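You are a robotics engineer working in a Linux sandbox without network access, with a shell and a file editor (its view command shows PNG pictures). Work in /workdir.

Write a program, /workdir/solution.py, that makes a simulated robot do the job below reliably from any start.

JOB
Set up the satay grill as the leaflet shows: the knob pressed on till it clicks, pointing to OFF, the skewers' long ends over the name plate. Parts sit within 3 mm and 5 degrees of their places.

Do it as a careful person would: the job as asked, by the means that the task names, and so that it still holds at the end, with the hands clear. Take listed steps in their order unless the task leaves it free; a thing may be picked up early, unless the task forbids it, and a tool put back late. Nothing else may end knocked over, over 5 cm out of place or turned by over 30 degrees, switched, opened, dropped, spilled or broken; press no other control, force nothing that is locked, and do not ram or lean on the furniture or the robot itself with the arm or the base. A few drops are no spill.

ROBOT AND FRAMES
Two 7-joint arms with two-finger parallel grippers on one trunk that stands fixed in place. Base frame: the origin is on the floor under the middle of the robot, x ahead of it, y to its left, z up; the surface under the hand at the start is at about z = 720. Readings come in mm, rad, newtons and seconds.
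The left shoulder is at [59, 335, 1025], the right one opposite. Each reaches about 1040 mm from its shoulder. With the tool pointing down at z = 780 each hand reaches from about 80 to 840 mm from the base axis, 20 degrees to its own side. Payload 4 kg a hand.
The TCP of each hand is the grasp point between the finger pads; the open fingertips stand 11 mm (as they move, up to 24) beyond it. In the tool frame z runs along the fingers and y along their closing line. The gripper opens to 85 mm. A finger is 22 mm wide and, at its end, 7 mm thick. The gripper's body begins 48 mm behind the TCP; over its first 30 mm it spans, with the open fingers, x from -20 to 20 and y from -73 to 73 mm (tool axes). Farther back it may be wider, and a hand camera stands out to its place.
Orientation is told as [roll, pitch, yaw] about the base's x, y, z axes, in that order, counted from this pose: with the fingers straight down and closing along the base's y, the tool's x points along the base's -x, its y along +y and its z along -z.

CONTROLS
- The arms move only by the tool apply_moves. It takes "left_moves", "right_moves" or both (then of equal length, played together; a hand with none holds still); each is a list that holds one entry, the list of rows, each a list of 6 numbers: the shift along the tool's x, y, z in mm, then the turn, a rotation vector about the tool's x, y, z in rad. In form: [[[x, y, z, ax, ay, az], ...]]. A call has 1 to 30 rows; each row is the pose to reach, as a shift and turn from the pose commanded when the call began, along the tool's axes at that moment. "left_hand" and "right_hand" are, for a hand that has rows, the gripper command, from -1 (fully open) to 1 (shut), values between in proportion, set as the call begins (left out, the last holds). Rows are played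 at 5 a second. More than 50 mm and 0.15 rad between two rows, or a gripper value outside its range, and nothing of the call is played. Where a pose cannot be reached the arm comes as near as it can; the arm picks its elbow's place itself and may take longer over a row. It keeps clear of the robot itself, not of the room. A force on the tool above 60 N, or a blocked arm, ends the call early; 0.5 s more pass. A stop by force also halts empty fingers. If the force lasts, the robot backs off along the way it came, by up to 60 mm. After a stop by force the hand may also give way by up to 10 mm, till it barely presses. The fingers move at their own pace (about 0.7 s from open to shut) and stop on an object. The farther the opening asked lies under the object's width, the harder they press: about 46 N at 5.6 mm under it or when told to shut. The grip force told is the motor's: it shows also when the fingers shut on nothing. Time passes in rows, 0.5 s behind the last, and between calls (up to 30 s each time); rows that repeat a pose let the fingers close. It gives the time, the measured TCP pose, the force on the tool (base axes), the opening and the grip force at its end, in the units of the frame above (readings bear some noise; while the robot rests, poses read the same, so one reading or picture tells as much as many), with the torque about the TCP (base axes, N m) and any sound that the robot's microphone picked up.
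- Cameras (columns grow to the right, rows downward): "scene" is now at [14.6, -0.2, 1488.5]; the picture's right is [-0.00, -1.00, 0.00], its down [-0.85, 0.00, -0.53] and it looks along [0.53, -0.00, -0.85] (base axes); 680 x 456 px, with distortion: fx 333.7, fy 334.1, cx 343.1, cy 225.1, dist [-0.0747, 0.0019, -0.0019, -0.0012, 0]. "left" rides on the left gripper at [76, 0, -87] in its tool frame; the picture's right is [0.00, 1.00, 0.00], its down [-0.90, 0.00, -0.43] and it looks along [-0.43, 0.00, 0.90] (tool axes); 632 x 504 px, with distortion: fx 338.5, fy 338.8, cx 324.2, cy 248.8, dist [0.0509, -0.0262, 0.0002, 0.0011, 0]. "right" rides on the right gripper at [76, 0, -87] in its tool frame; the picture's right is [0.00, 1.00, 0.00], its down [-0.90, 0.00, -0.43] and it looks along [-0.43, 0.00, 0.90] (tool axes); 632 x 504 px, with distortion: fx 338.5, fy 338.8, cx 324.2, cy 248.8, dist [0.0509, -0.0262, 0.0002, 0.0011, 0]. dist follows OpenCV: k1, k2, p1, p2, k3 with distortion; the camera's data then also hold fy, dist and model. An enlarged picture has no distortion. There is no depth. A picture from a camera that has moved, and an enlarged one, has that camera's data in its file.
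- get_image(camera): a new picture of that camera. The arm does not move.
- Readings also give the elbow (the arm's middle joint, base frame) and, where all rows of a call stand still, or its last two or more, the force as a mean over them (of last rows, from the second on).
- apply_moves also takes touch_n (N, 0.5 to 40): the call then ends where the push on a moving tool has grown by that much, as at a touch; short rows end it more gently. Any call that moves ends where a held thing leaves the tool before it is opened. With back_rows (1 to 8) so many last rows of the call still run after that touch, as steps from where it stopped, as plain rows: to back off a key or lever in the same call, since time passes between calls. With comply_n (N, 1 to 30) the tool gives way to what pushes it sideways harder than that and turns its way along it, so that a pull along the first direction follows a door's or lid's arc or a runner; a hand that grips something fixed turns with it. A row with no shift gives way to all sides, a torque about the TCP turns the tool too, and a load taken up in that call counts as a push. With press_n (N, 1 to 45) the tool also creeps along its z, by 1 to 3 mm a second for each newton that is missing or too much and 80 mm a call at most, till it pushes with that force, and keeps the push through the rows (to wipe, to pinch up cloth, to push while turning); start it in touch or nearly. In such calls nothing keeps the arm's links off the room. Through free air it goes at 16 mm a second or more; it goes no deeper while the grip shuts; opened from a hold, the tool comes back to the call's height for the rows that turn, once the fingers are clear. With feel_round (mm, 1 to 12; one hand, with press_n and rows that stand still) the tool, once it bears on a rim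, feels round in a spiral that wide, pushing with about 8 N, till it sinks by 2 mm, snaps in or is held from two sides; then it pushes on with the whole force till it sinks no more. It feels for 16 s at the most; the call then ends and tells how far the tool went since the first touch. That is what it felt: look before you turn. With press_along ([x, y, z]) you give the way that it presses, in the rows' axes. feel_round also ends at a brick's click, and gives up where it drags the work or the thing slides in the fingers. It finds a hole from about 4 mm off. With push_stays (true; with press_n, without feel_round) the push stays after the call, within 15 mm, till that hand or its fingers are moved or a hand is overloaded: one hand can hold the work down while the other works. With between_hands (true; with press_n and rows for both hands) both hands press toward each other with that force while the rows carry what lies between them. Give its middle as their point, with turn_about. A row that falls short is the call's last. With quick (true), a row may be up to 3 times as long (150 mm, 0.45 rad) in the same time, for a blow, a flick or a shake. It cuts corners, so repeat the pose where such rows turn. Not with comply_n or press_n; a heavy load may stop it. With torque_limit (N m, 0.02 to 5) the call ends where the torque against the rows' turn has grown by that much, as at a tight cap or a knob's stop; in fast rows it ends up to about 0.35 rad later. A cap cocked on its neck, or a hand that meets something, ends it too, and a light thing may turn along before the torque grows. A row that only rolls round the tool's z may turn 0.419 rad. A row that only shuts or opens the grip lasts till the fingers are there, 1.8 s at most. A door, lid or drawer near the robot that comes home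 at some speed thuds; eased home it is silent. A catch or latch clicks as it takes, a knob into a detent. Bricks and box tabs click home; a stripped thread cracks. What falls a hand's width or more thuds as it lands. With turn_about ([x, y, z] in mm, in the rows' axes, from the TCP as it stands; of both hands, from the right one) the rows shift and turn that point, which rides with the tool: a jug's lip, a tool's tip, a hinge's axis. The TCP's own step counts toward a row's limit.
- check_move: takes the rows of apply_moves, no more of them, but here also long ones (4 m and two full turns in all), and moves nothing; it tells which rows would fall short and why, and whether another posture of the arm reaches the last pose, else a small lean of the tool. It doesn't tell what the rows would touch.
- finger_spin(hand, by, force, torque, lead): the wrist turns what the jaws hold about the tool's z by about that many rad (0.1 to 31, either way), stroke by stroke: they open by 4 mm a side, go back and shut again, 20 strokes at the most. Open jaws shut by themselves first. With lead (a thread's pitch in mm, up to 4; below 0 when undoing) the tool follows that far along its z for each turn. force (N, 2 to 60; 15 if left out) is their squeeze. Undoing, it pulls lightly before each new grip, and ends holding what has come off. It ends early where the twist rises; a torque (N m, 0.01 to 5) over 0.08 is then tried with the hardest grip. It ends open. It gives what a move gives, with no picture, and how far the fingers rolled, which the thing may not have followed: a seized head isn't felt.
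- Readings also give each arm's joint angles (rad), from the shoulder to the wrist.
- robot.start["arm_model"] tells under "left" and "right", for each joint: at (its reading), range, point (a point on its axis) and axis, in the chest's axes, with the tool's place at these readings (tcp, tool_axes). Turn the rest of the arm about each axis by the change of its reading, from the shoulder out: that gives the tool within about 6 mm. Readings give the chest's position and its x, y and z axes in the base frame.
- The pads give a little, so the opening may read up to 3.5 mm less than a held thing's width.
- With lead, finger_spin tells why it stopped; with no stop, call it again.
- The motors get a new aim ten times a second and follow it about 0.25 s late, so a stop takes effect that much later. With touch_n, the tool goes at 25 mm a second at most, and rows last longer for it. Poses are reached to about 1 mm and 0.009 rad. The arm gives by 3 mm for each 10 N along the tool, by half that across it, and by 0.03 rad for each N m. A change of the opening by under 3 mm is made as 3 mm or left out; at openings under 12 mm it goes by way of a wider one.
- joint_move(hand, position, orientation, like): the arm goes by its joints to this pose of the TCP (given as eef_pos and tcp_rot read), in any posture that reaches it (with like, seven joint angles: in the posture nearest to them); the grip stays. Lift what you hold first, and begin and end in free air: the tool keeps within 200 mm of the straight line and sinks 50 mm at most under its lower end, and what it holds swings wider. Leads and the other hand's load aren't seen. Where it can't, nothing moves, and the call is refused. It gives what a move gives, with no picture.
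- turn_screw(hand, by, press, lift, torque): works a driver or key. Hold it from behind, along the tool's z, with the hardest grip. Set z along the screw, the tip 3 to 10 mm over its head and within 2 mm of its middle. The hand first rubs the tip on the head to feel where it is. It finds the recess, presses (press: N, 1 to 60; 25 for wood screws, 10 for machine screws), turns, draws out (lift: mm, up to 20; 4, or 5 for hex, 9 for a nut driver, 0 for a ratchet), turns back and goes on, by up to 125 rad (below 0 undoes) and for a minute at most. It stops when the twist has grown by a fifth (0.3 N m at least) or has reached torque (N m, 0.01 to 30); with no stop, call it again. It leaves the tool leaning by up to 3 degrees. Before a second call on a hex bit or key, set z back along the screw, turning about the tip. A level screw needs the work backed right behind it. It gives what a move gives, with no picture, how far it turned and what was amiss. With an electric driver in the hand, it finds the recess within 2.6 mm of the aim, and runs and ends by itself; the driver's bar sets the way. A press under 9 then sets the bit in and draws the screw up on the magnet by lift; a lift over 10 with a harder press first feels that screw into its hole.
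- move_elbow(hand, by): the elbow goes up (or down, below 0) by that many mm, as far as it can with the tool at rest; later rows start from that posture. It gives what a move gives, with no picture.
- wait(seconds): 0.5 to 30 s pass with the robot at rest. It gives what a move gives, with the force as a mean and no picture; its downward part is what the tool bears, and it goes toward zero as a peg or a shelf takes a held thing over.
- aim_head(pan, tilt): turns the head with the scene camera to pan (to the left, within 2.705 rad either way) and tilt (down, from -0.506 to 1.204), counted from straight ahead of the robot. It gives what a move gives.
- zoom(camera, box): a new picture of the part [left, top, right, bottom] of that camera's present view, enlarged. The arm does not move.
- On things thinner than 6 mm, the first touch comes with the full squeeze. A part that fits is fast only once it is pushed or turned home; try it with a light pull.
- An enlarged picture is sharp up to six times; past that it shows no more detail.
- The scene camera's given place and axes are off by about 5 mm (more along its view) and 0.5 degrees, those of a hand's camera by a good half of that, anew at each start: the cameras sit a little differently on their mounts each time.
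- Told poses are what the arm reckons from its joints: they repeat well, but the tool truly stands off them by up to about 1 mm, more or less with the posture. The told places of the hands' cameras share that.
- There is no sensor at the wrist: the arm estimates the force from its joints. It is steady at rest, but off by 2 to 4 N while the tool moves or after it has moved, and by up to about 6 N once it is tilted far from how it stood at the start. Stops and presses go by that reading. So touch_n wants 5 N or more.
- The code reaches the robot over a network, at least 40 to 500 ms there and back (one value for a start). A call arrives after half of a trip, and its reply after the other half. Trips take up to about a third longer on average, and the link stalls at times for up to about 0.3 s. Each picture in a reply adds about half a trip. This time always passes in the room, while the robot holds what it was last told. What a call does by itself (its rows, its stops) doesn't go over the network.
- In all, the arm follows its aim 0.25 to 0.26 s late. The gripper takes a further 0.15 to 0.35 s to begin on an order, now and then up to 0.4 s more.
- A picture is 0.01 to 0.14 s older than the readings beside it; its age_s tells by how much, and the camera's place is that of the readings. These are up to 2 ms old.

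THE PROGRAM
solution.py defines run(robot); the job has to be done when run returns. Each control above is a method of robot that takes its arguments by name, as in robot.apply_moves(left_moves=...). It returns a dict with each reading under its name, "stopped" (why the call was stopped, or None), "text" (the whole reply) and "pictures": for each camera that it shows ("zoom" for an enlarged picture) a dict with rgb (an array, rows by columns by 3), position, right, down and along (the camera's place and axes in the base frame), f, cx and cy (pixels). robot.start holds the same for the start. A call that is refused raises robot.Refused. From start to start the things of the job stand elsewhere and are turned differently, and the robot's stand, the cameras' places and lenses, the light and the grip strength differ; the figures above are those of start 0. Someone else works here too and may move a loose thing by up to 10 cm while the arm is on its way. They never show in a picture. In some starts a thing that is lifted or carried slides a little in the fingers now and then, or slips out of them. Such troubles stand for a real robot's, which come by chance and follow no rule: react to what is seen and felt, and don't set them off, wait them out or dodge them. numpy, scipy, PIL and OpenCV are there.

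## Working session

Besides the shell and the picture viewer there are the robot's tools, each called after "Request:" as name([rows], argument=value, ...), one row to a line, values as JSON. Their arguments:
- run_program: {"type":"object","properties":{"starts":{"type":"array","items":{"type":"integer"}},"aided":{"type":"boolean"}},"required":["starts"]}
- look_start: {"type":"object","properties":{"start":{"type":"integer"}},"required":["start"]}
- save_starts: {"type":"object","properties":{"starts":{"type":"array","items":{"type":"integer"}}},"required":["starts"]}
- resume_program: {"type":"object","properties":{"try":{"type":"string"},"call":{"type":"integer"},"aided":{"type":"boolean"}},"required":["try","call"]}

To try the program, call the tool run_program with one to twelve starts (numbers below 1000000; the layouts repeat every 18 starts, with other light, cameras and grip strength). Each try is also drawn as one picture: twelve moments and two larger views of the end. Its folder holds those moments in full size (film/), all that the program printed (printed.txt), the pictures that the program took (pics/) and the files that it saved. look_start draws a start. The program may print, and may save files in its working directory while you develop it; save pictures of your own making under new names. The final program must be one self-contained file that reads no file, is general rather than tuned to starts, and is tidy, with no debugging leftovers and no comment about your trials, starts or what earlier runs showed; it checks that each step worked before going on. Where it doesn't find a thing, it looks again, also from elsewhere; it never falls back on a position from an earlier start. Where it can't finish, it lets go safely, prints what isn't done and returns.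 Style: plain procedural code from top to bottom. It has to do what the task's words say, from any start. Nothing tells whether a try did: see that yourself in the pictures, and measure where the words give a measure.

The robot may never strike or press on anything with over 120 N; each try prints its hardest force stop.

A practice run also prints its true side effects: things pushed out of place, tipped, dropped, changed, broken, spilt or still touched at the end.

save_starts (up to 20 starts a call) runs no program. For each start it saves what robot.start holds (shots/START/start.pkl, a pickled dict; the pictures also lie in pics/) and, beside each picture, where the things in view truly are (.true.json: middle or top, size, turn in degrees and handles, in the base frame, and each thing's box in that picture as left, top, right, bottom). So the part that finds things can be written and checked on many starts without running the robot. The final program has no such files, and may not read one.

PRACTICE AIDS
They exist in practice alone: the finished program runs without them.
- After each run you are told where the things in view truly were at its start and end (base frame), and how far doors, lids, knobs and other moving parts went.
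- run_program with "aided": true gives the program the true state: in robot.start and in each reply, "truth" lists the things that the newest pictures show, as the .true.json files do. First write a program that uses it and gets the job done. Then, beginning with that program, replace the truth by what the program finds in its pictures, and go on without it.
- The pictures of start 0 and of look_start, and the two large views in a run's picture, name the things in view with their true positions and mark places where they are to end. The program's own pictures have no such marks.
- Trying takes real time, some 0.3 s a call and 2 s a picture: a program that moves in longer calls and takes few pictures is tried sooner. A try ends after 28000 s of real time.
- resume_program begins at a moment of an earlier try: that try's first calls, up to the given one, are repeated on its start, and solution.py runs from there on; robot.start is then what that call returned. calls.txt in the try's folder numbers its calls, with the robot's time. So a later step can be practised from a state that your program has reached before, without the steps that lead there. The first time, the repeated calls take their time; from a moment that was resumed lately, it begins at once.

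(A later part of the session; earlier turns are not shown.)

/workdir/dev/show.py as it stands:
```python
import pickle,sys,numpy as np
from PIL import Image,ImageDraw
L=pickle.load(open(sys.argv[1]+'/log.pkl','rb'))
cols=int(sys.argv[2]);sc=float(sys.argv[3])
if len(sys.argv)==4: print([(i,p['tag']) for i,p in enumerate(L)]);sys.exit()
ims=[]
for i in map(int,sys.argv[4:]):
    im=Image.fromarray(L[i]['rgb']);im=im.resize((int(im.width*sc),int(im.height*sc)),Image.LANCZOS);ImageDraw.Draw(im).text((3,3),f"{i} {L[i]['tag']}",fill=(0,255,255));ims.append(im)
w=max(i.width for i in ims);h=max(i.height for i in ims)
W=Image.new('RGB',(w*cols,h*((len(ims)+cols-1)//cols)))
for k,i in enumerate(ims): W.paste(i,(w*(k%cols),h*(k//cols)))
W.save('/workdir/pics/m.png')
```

View /workdir/pics/m.png

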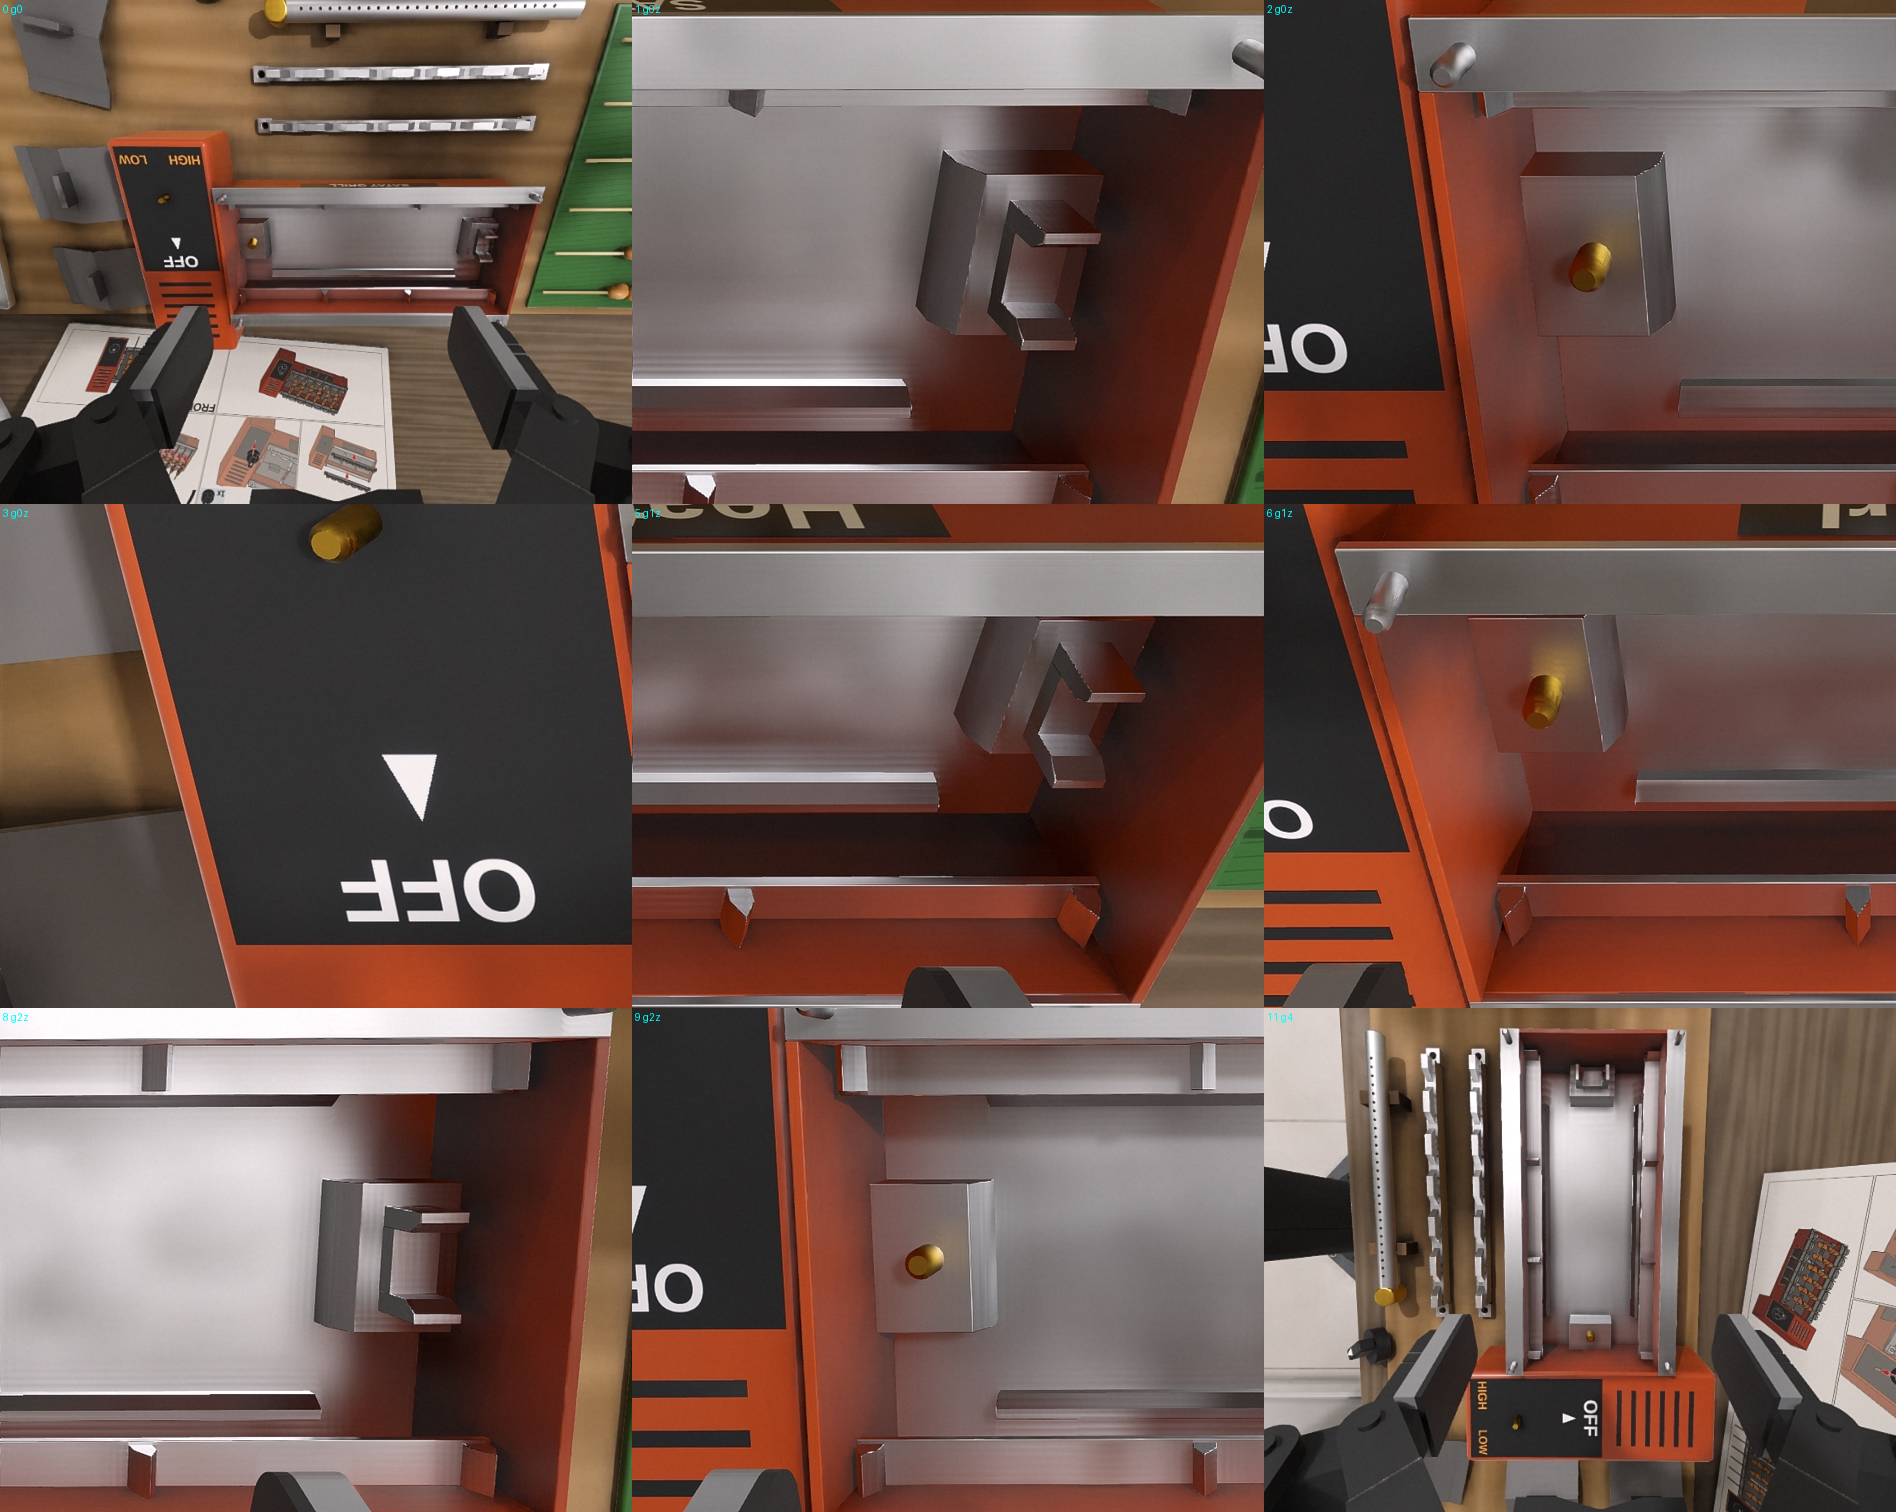

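```bash
cd /workdir; python3 dev/show.py runs/004_start0 3 1 18 27 28 33 34 36 37 39 40; cp pics/m.png pics/m2.png;  python3 dev/show.py runs/004_start0 3 1 42 45 43 48 49 51 52 64 68
```

```text
(no output)
```

View /workdir/pics/m2.png

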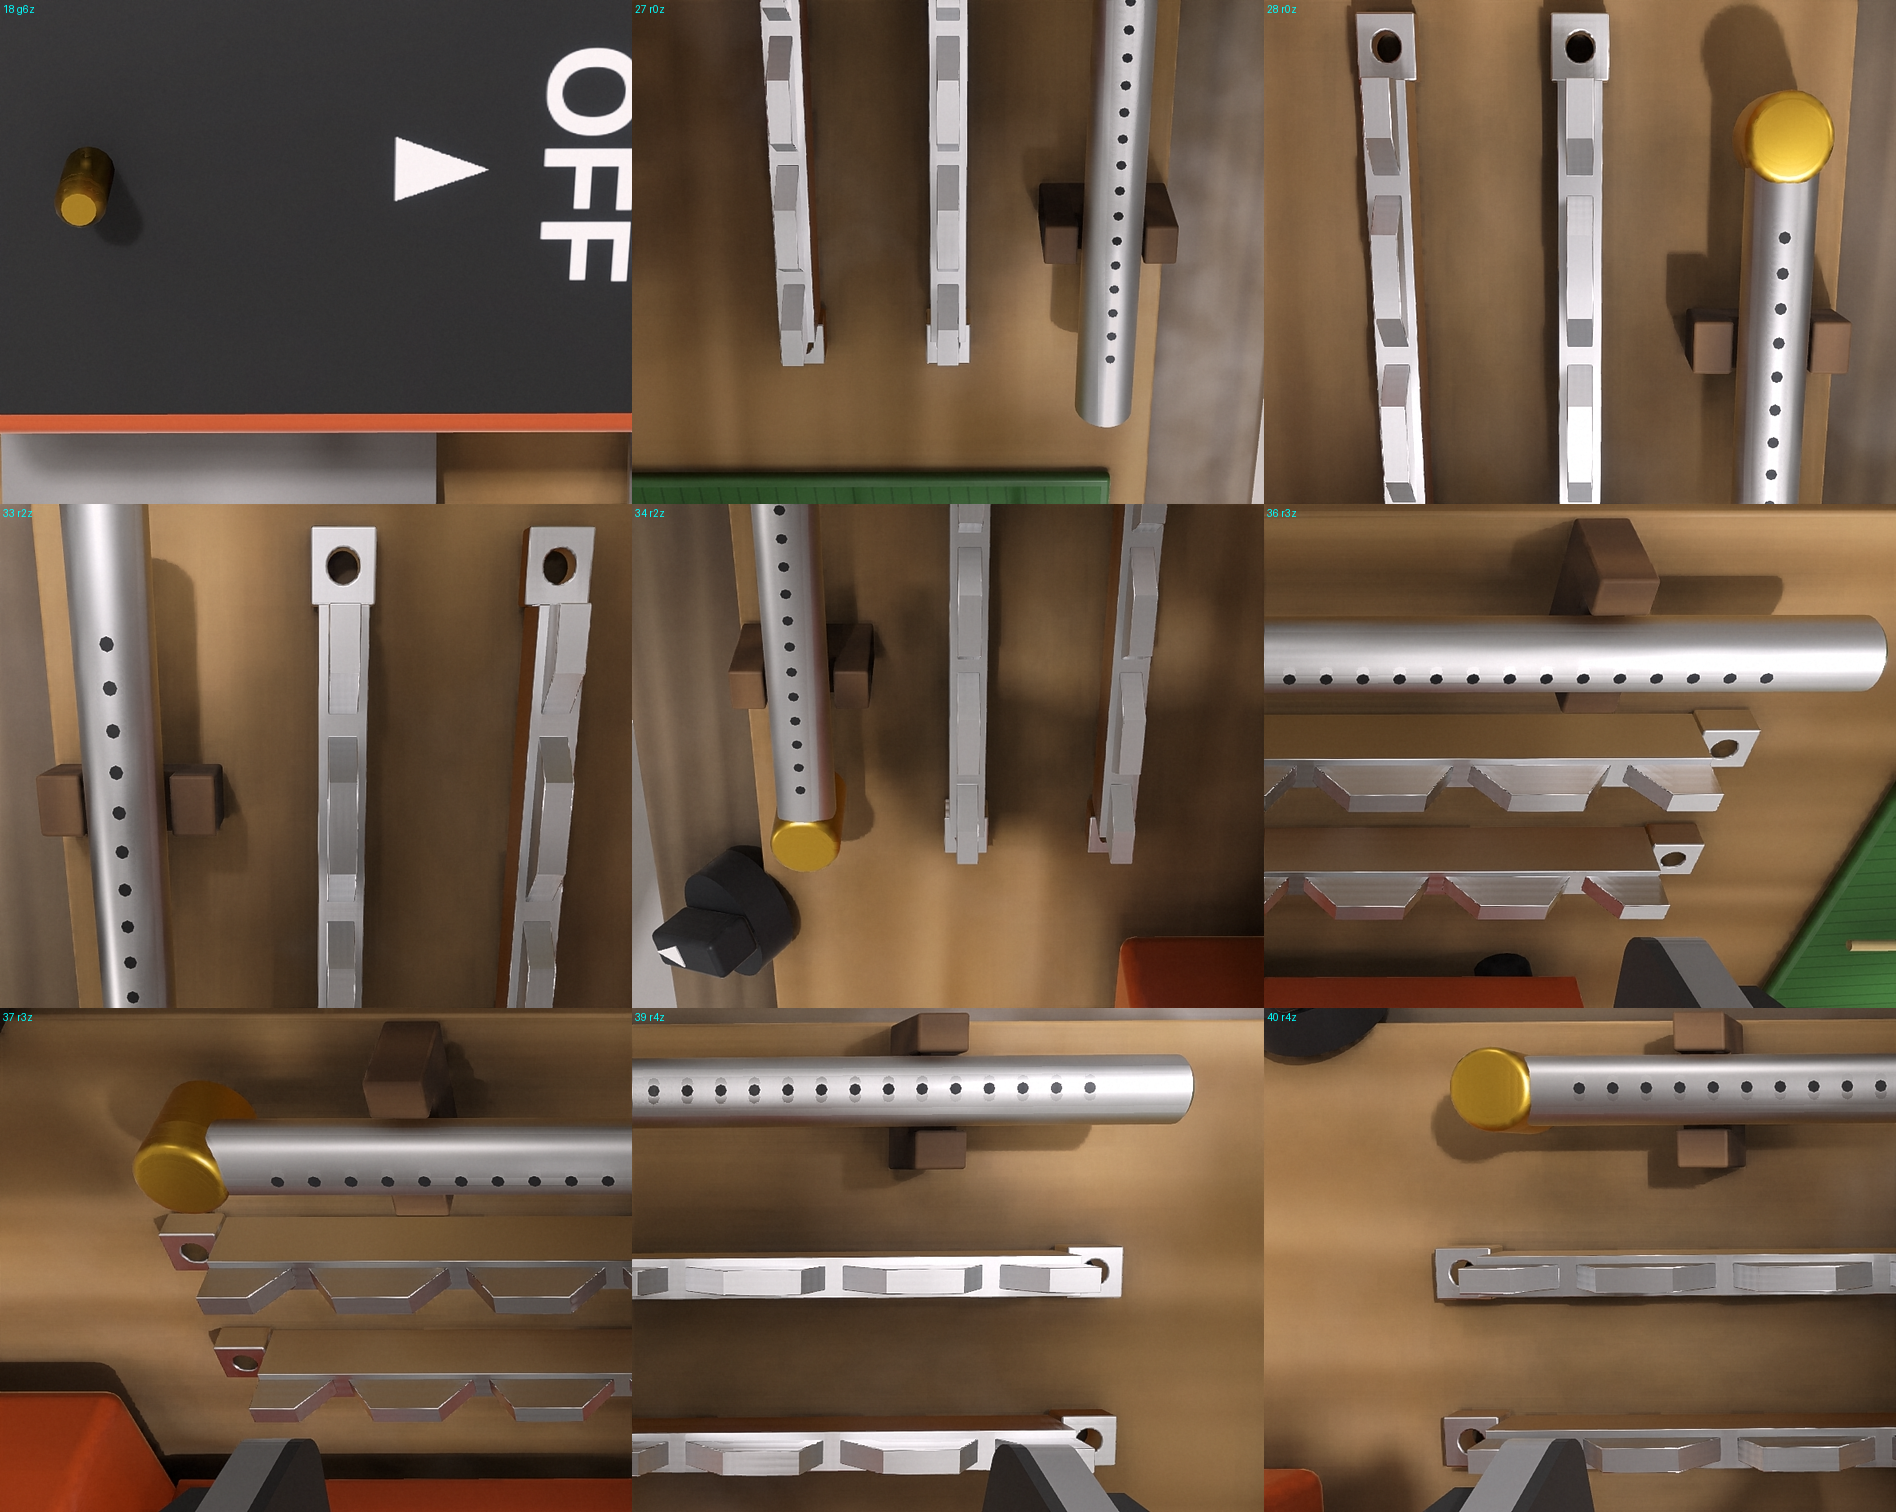

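View /workdir/pics/m.png

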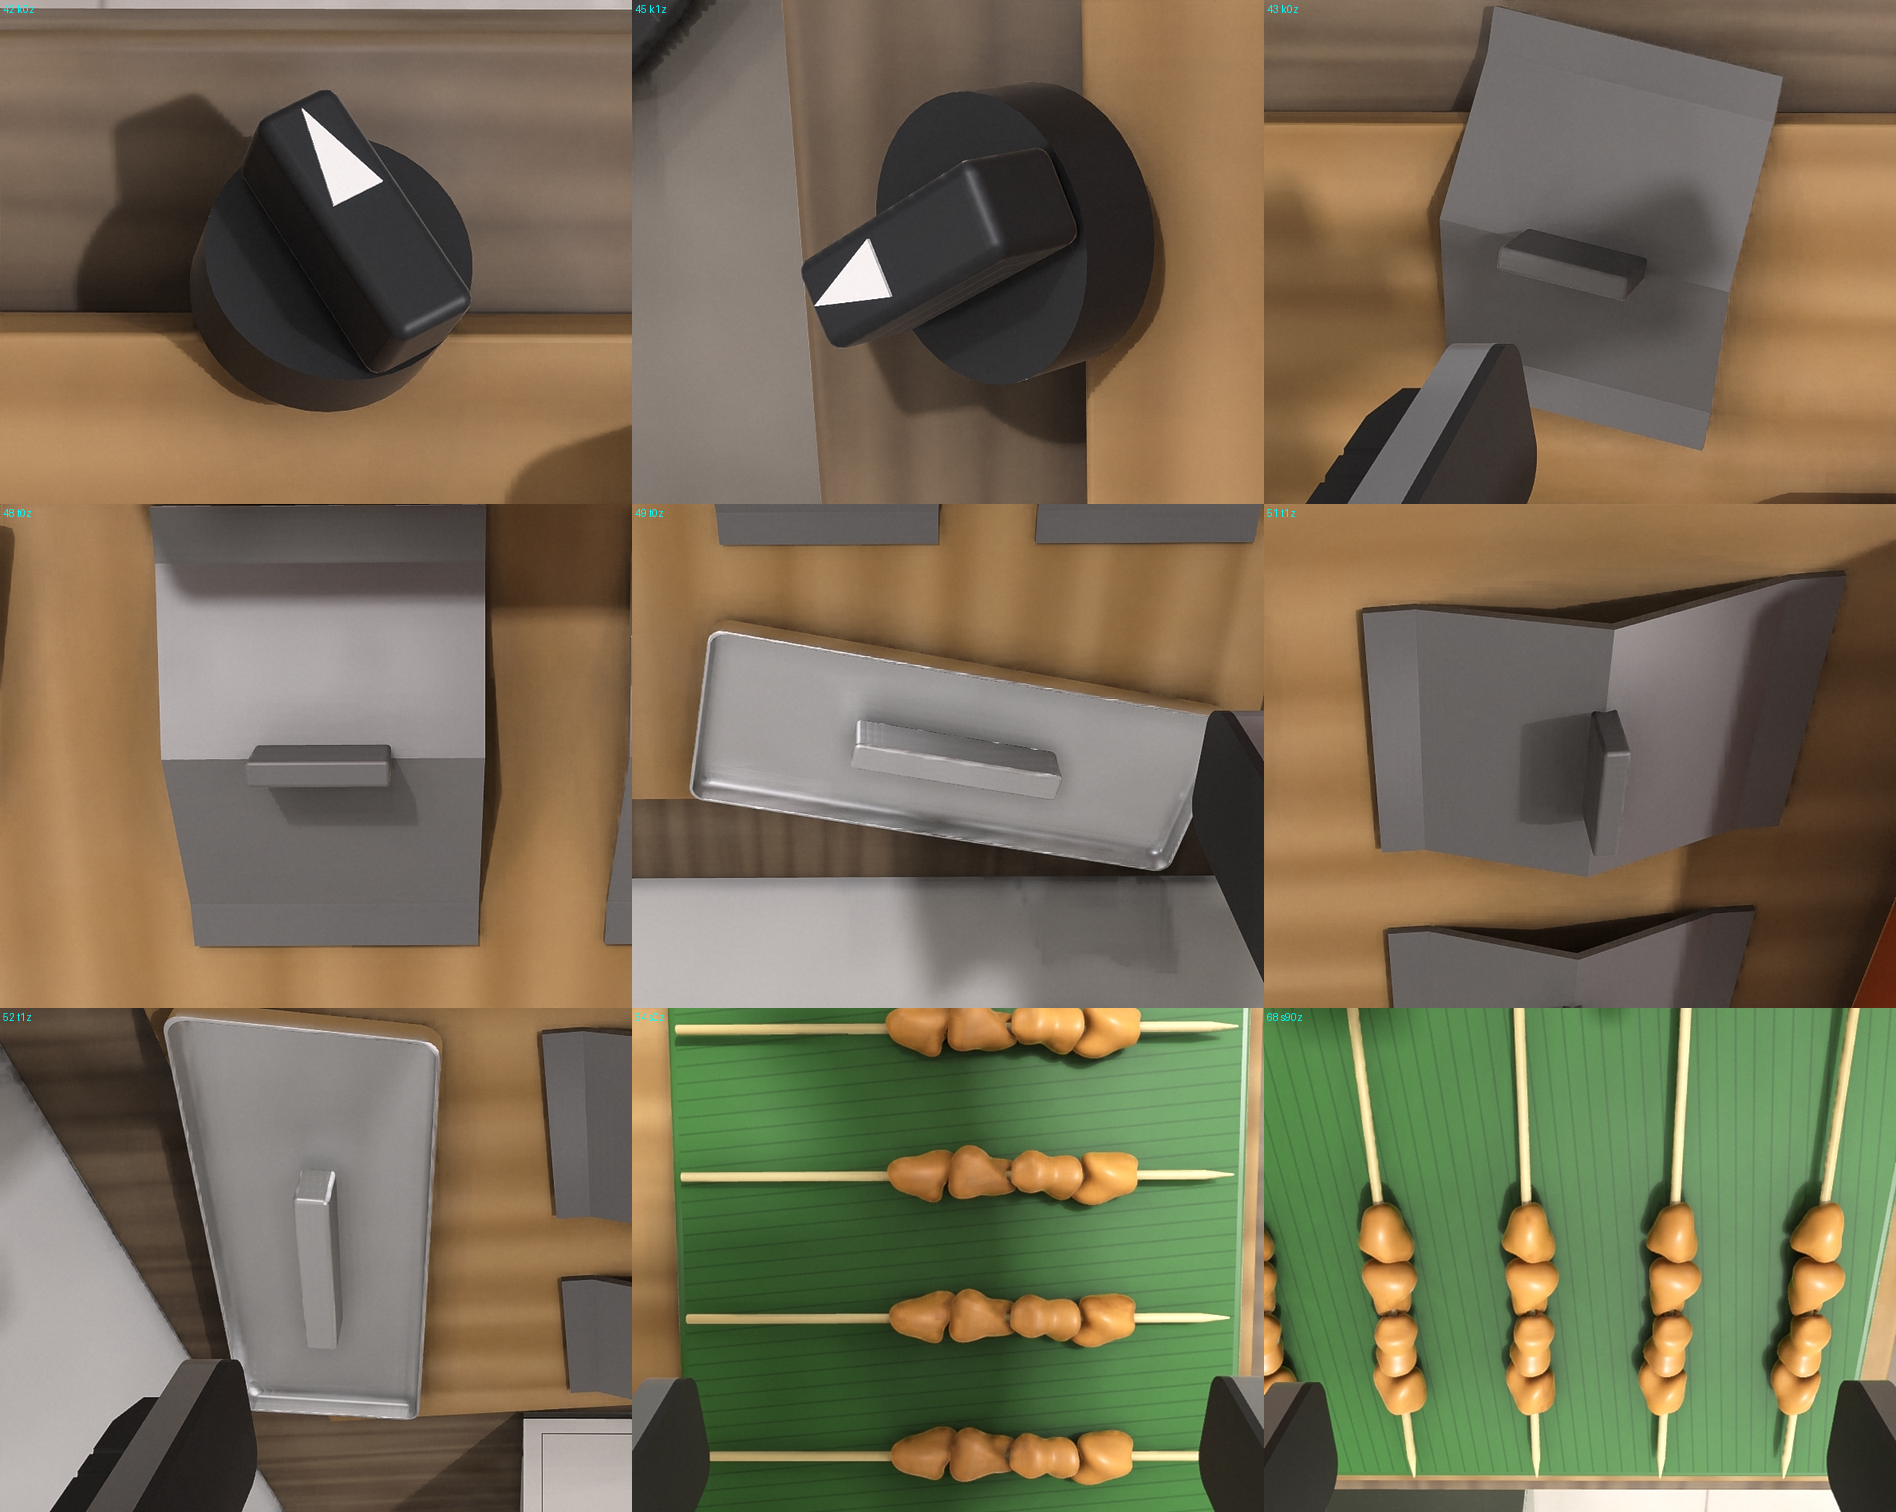

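```bash
cd /workdir; cat > dev/tri.py <<'E'
import pickle,numpy as np,cv2
L=pickle.load(open('/workdir/runs/004_start0/log.pkl','rb'))
def ray(p,u,v):
    K=np.array([[p['f'],0,p['cx']],[0,p.get('fy',p['f']),p['cy']],[0,0,1]])
    x,y=cv2.undistortPoints(np.array([[[u,v]]],float),K,np.array(p.get('dist',np.zeros(5)),float))[0,0]
    d=x*p['right']+y*p['down']+p['along'];return p['position'],d/np.linalg.norm(d)
def tri(name,*obs):
    A=np.zeros((3,3));b=np.zeros(3);rs=[]
    for i,u,v in obs:
        c,d=ray(L[i],u%632,v%504);M=np.eye(3)-np.outer(d,d);A+=M;b+=M@c;rs.append((c,M))
    X=np.linalg.solve(A,b);print(name,X.round(1),[round(np.linalg.norm(M@(X-c)),1) for c,M in rs]);return X
def onz(name,i,z,*uv):
    o=[]
    for u,v in uv:
        c,d=ray(L[i],u%632,v%504);o.append((c+d*(z-c[2])/d[2]).round(1)[:2].tolist())
    print(name,z,o)
if __name__=='__main__':
    tri('shaft top',(3,326,544),(18,78,209))
    tri('tri tip',(3,422,821),(18,488,170))
    tri('tri a',(3,383,755),(18,395,201))
    tri('tri b',(3,437,755),(18,396,137))
    tri('panel',(0,113,146),(11,1471,1456))
    tri('panel',(0,203,146),(11,1473,1379))
    tri('panel',(0,219,270),(11,1601,1378))
    tri('panel',(0,145,270),(11,1603,1455))
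    tri('pin',(2,1441,77),(6,1375,625),(11,1512,1368))
    tri('jet',(2,1584,280),(6,1538,721),(9,919,1265))
    tri('flange',(2,1409,18),(6,1336,549))
    tri('flange',(2,1419,92),(6,1357,614))
    tri('jetblock',(2,1521,177),(6,1469,619),(9,871,1184))
    tri('jetblock',(2,1648,335),(6,1603,751),(9,973,1332))
    tri('saddle',(1,1100,234),(5,1144,693),(8,468,1213))
    tri('saddle',(1,1021,349),(5,1053,787),(8,413,1323))
    tri('saddleblock',(1,987,175),(8,362,1184))
    tri('ledge',(5,1100,883),(1,1089,471),(8,497,1446))
    tri('guide',(1,905,379),(5,934,773),(8,314,1392))
    tri('divider top',(5,742,947),(8,145,1497))
    tri('rail hole',(33,343,566),(36,1724,748),(39,1096,1271))
    tri('rail corner',(33,312,528),(36,1759,731),(39,1122,1247))
    tri('rail corner',(33,376,528),(36,1746,766),(39,1121,1297))
    tri('rail tooth end',(33,329,604),(36,1724,795),(39,1101,1268))
    tri('tooth a',(33,329,673),(36,1673,795),(39,1050,1268))
    tri('tooth b',(33,330,713),(36,1626,766),(39,1000,1266))
    tri('tooth c',(33,329,737),(36,1609,766),(39,981,1266))
    tri('tooth d',(33,329,783),(36,1587,795),(39,964,1268))
    tri('tooth e',(33,329,876),(36,1510,795),(39,888,1268))
    tri('tooth f',(33,329,901),(36,1470,766),(39,843,1266))
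    tri('brass',(28,1790,136),(37,176,1173),(40,1490,1089),(34,805,845))
    tri('hole0',(28,1785,238),(37,277,1181),(40,1579,1088),(34,800,790))
    tri('hole1',(28,1783,274),(37,314,1181),(40,1613,1088),(34,798,768))
    tri('holeN',(33,106,644),(36,1766,678),(39,1090,1088))
    tri('tent ridge',(48,161,759),(51,1614,629))
    tri('tent ridge',(48,485,758),(51,1589,876))
    tri('tent corner',(48,195,945),(51,1364,612))
    tri('tent bend',(48,191,904),(51,1416,610))
    tri('tent corner',(48,479,945),(51,1380,851))
    tri('tent fin',(48,247,785),(51,1601,754))
    tri('tent fin',(48,391,763),(51,1615,855))
    tri('liner fin',(49,853,769),(52,294,1199))
    tri('liner fin',(49,1061,775),(52,336,1347))
    tri('liner rim',(49,692,790),(52,168,1020))
    tri('knob tip',(42,303,108),(45,815,305))
    tri('knob a',(42,334,206),(45,891,295))
    tri('knob b',(42,383,181),(45,868,239))
    onz('skewer',64,748,(681,1177),(889,1177),(1137,1175),(1210,1175),(1235,1174))
    onz('console',11,819,(1468,1459),(1714,1458),(1471,1376),(1710,1375),(1618,1386),(1618,1446),(1624,1386),(1632,1386),(1694,1386))
    onz('flange',11,805,(1501,1029),(1519,1029),(1667,1029),(1685,1029),(1505,1375),(1523,1375),(1659,1375),(1676,1375))
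E
python3 dev/tri.py
```

```text
shaft top [ 526.6 -177.9  822.3] [np.float64(1.1), np.float64(1.1)]
tri tip [ 575.9 -178.1  809.9] [np.float64(1.2), np.float64(1.2)]
tri a [ 564.5 -182.1  810.1] [np.float64(1.2), np.float64(1.2)]
tri b [ 564.5 -173.7  810. ] [np.float64(1.2), np.float64(1.2)]
panel [ 486.  -211.2  810.6] [np.float64(0.9), np.float64(0.9)]
panel [ 486.7 -144.4  806. ] [np.float64(2.7), np.float64(2.7)]
panel [ 596.2 -142.8  812.1] [np.float64(0.7), np.float64(0.7)]
panel [ 598.8 -213.4  806.9] [np.float64(0.6), np.float64(0.6)]
pin [ 525.2 -127.6  829.9] [np.float64(0.9), np.float64(0.6), np.float64(0.4)]
jet [ 585.  -116.9  783.8] [np.float64(0.2), np.float64(0.3), np.float64(0.3)]
flange [ 516.  -134.6  821.2] [np.float64(0.2), np.float64(0.2)]
flange [ 530.  -134.8  820.6] [np.float64(0.0), np.float64(0.0)]
jetblock [ 565.2 -131.5  771.8] [np.float64(0.2), np.float64(0.4), np.float64(0.2)]
jetblock [ 605.  -106.3  771. ] [np.float64(0.2), np.float64(0.4), np.float64(0.4)]
saddle [571.4 119.7 790.7] [np.float64(0.2), np.float64(0.2), np.float64(0.1)]
saddle [598.9 108.3 790.6] [np.float64(0.2), np.float64(0.1), np.float64(0.2)]
saddleblock [565.6 102.7 770.3] [np.float64(0.1), np.float64(0.1)]
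ledge [630.5 130.4 790.9] [np.float64(0.5), np.float64(0.8), np.float64(1.0)]
guide [625.3  99.  755.7] [np.float64(0.4), np.float64(0.6), np.float64(0.5)]
divider top [639.5  39.6 803.4] [np.float64(0.7), np.float64(0.7)]
rail hole [433.5 146.  743.8] [np.float64(2.1), np.float64(1.0), np.float64(1.3)]
rail corner [427.5 152.4 743.9] [np.float64(2.0), np.float64(1.0), np.float64(1.1)]
rail corner [439.9 152.8 743.9] [np.float64(2.4), np.float64(1.6), np.float64(0.9)]
rail tooth end [430.7 138.6 762.3] [np.float64(1.9), np.float64(1.1), np.float64(1.0)]
tooth a [430.8 126.7 762.2] [np.float64(1.9), np.float64(1.0), np.float64(1.0)]
tooth b [431.2 118.9 752.1] [np.float64(1.7), np.float64(0.8), np.float64(1.2)]
tooth c [431.1 114.4 752.2] [np.float64(1.7), np.float64(0.9), np.float64(1.0)]
tooth d [430.8 106.7 762.2] [np.float64(1.9), np.float64(0.9), np.float64(1.2)]
tooth e [430.8  88.6 762.3] [np.float64(2.2), np.float64(1.0), np.float64(1.5)]
tooth f [431.1  81.  752.1] [np.float64(1.8), np.float64(0.8), np.float64(1.2)]
brass [388.9 -84.3 765.5] [np.float64(2.4), np.float64(0.3), np.float64(1.2), np.float64(2.3)]
hole0 [389.1 -63.4 767.6] [np.float64(2.5), np.float64(0.4), np.float64(1.2), np.float64(2.2)]
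hole1 [389.  -55.8 767.7] [np.float64(2.5), np.float64(0.5), np.float64(1.3), np.float64(2.2)]
holeN [389.7 131.7 768. ] [np.float64(1.9), np.float64(1.0), np.float64(1.1)]
tent ridge [ 498.3 -299.4  752.5] [np.float64(1.5), np.float64(1.5)]
tent ridge [ 574.3 -299.1  752.9] [np.float64(1.8), np.float64(1.8)]
tent corner [ 498.5 -353.2  737.3] [np.float64(1.5), np.float64(1.5)]
tent bend [ 498.7 -341.3  737.9] [np.float64(1.4), np.float64(1.4)]
tent corner [ 574.9 -353.7  737.1] [np.float64(1.4), np.float64(1.4)]
tent fin [ 520.6 -302.5  766.9] [np.float64(0.9), np.float64(0.9)]
tent fin [ 552.6 -297.   767.2] [np.float64(1.6), np.float64(1.6)]
liner fin [ 543.7 -438.2  752.9] [np.float64(1.5), np.float64(1.5)]
liner fin [ 622.3 -442.9  752.4] [np.float64(0.6), np.float64(0.6)]
liner rim [ 480. -457.  744.] [np.float64(0.1), np.float64(0.1)]
knob tip [ 337.5 -148.5  747.2] [np.float64(1.7), np.float64(1.7)]
knob a [ 348.4 -145.4  755.5] [np.float64(1.6), np.float64(1.6)]
knob b [ 345.6 -139.1  753.6] [np.float64(1.7), np.float64(1.7)]
skewer 748 [[460.9, 207.2], [460.8, 279.0], [460.0, 364.6], [460.0, 389.8], [459.7, 398.5]]
console 819 [[486.4, -209.0], [690.1, -207.1], [489.8, -138.8], [685.0, -136.8], [610.1, -147.0], [610.6, -197.9], [615.0, -146.9], [621.6, -146.9], [672.2, -146.2]]
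flange 805 [[515.4, 136.4], [529.4, 136.6], [645.3, 137.5], [659.4, 137.5], [514.0, -144.3], [529.4, -144.3], [646.6, -143.6], [661.2, -143.4]]
```

```bash
cd /workdir; python3 dev/show.py runs/004_start0 3 1 56 58 60 61 62 20
```

```text
(no output)
```

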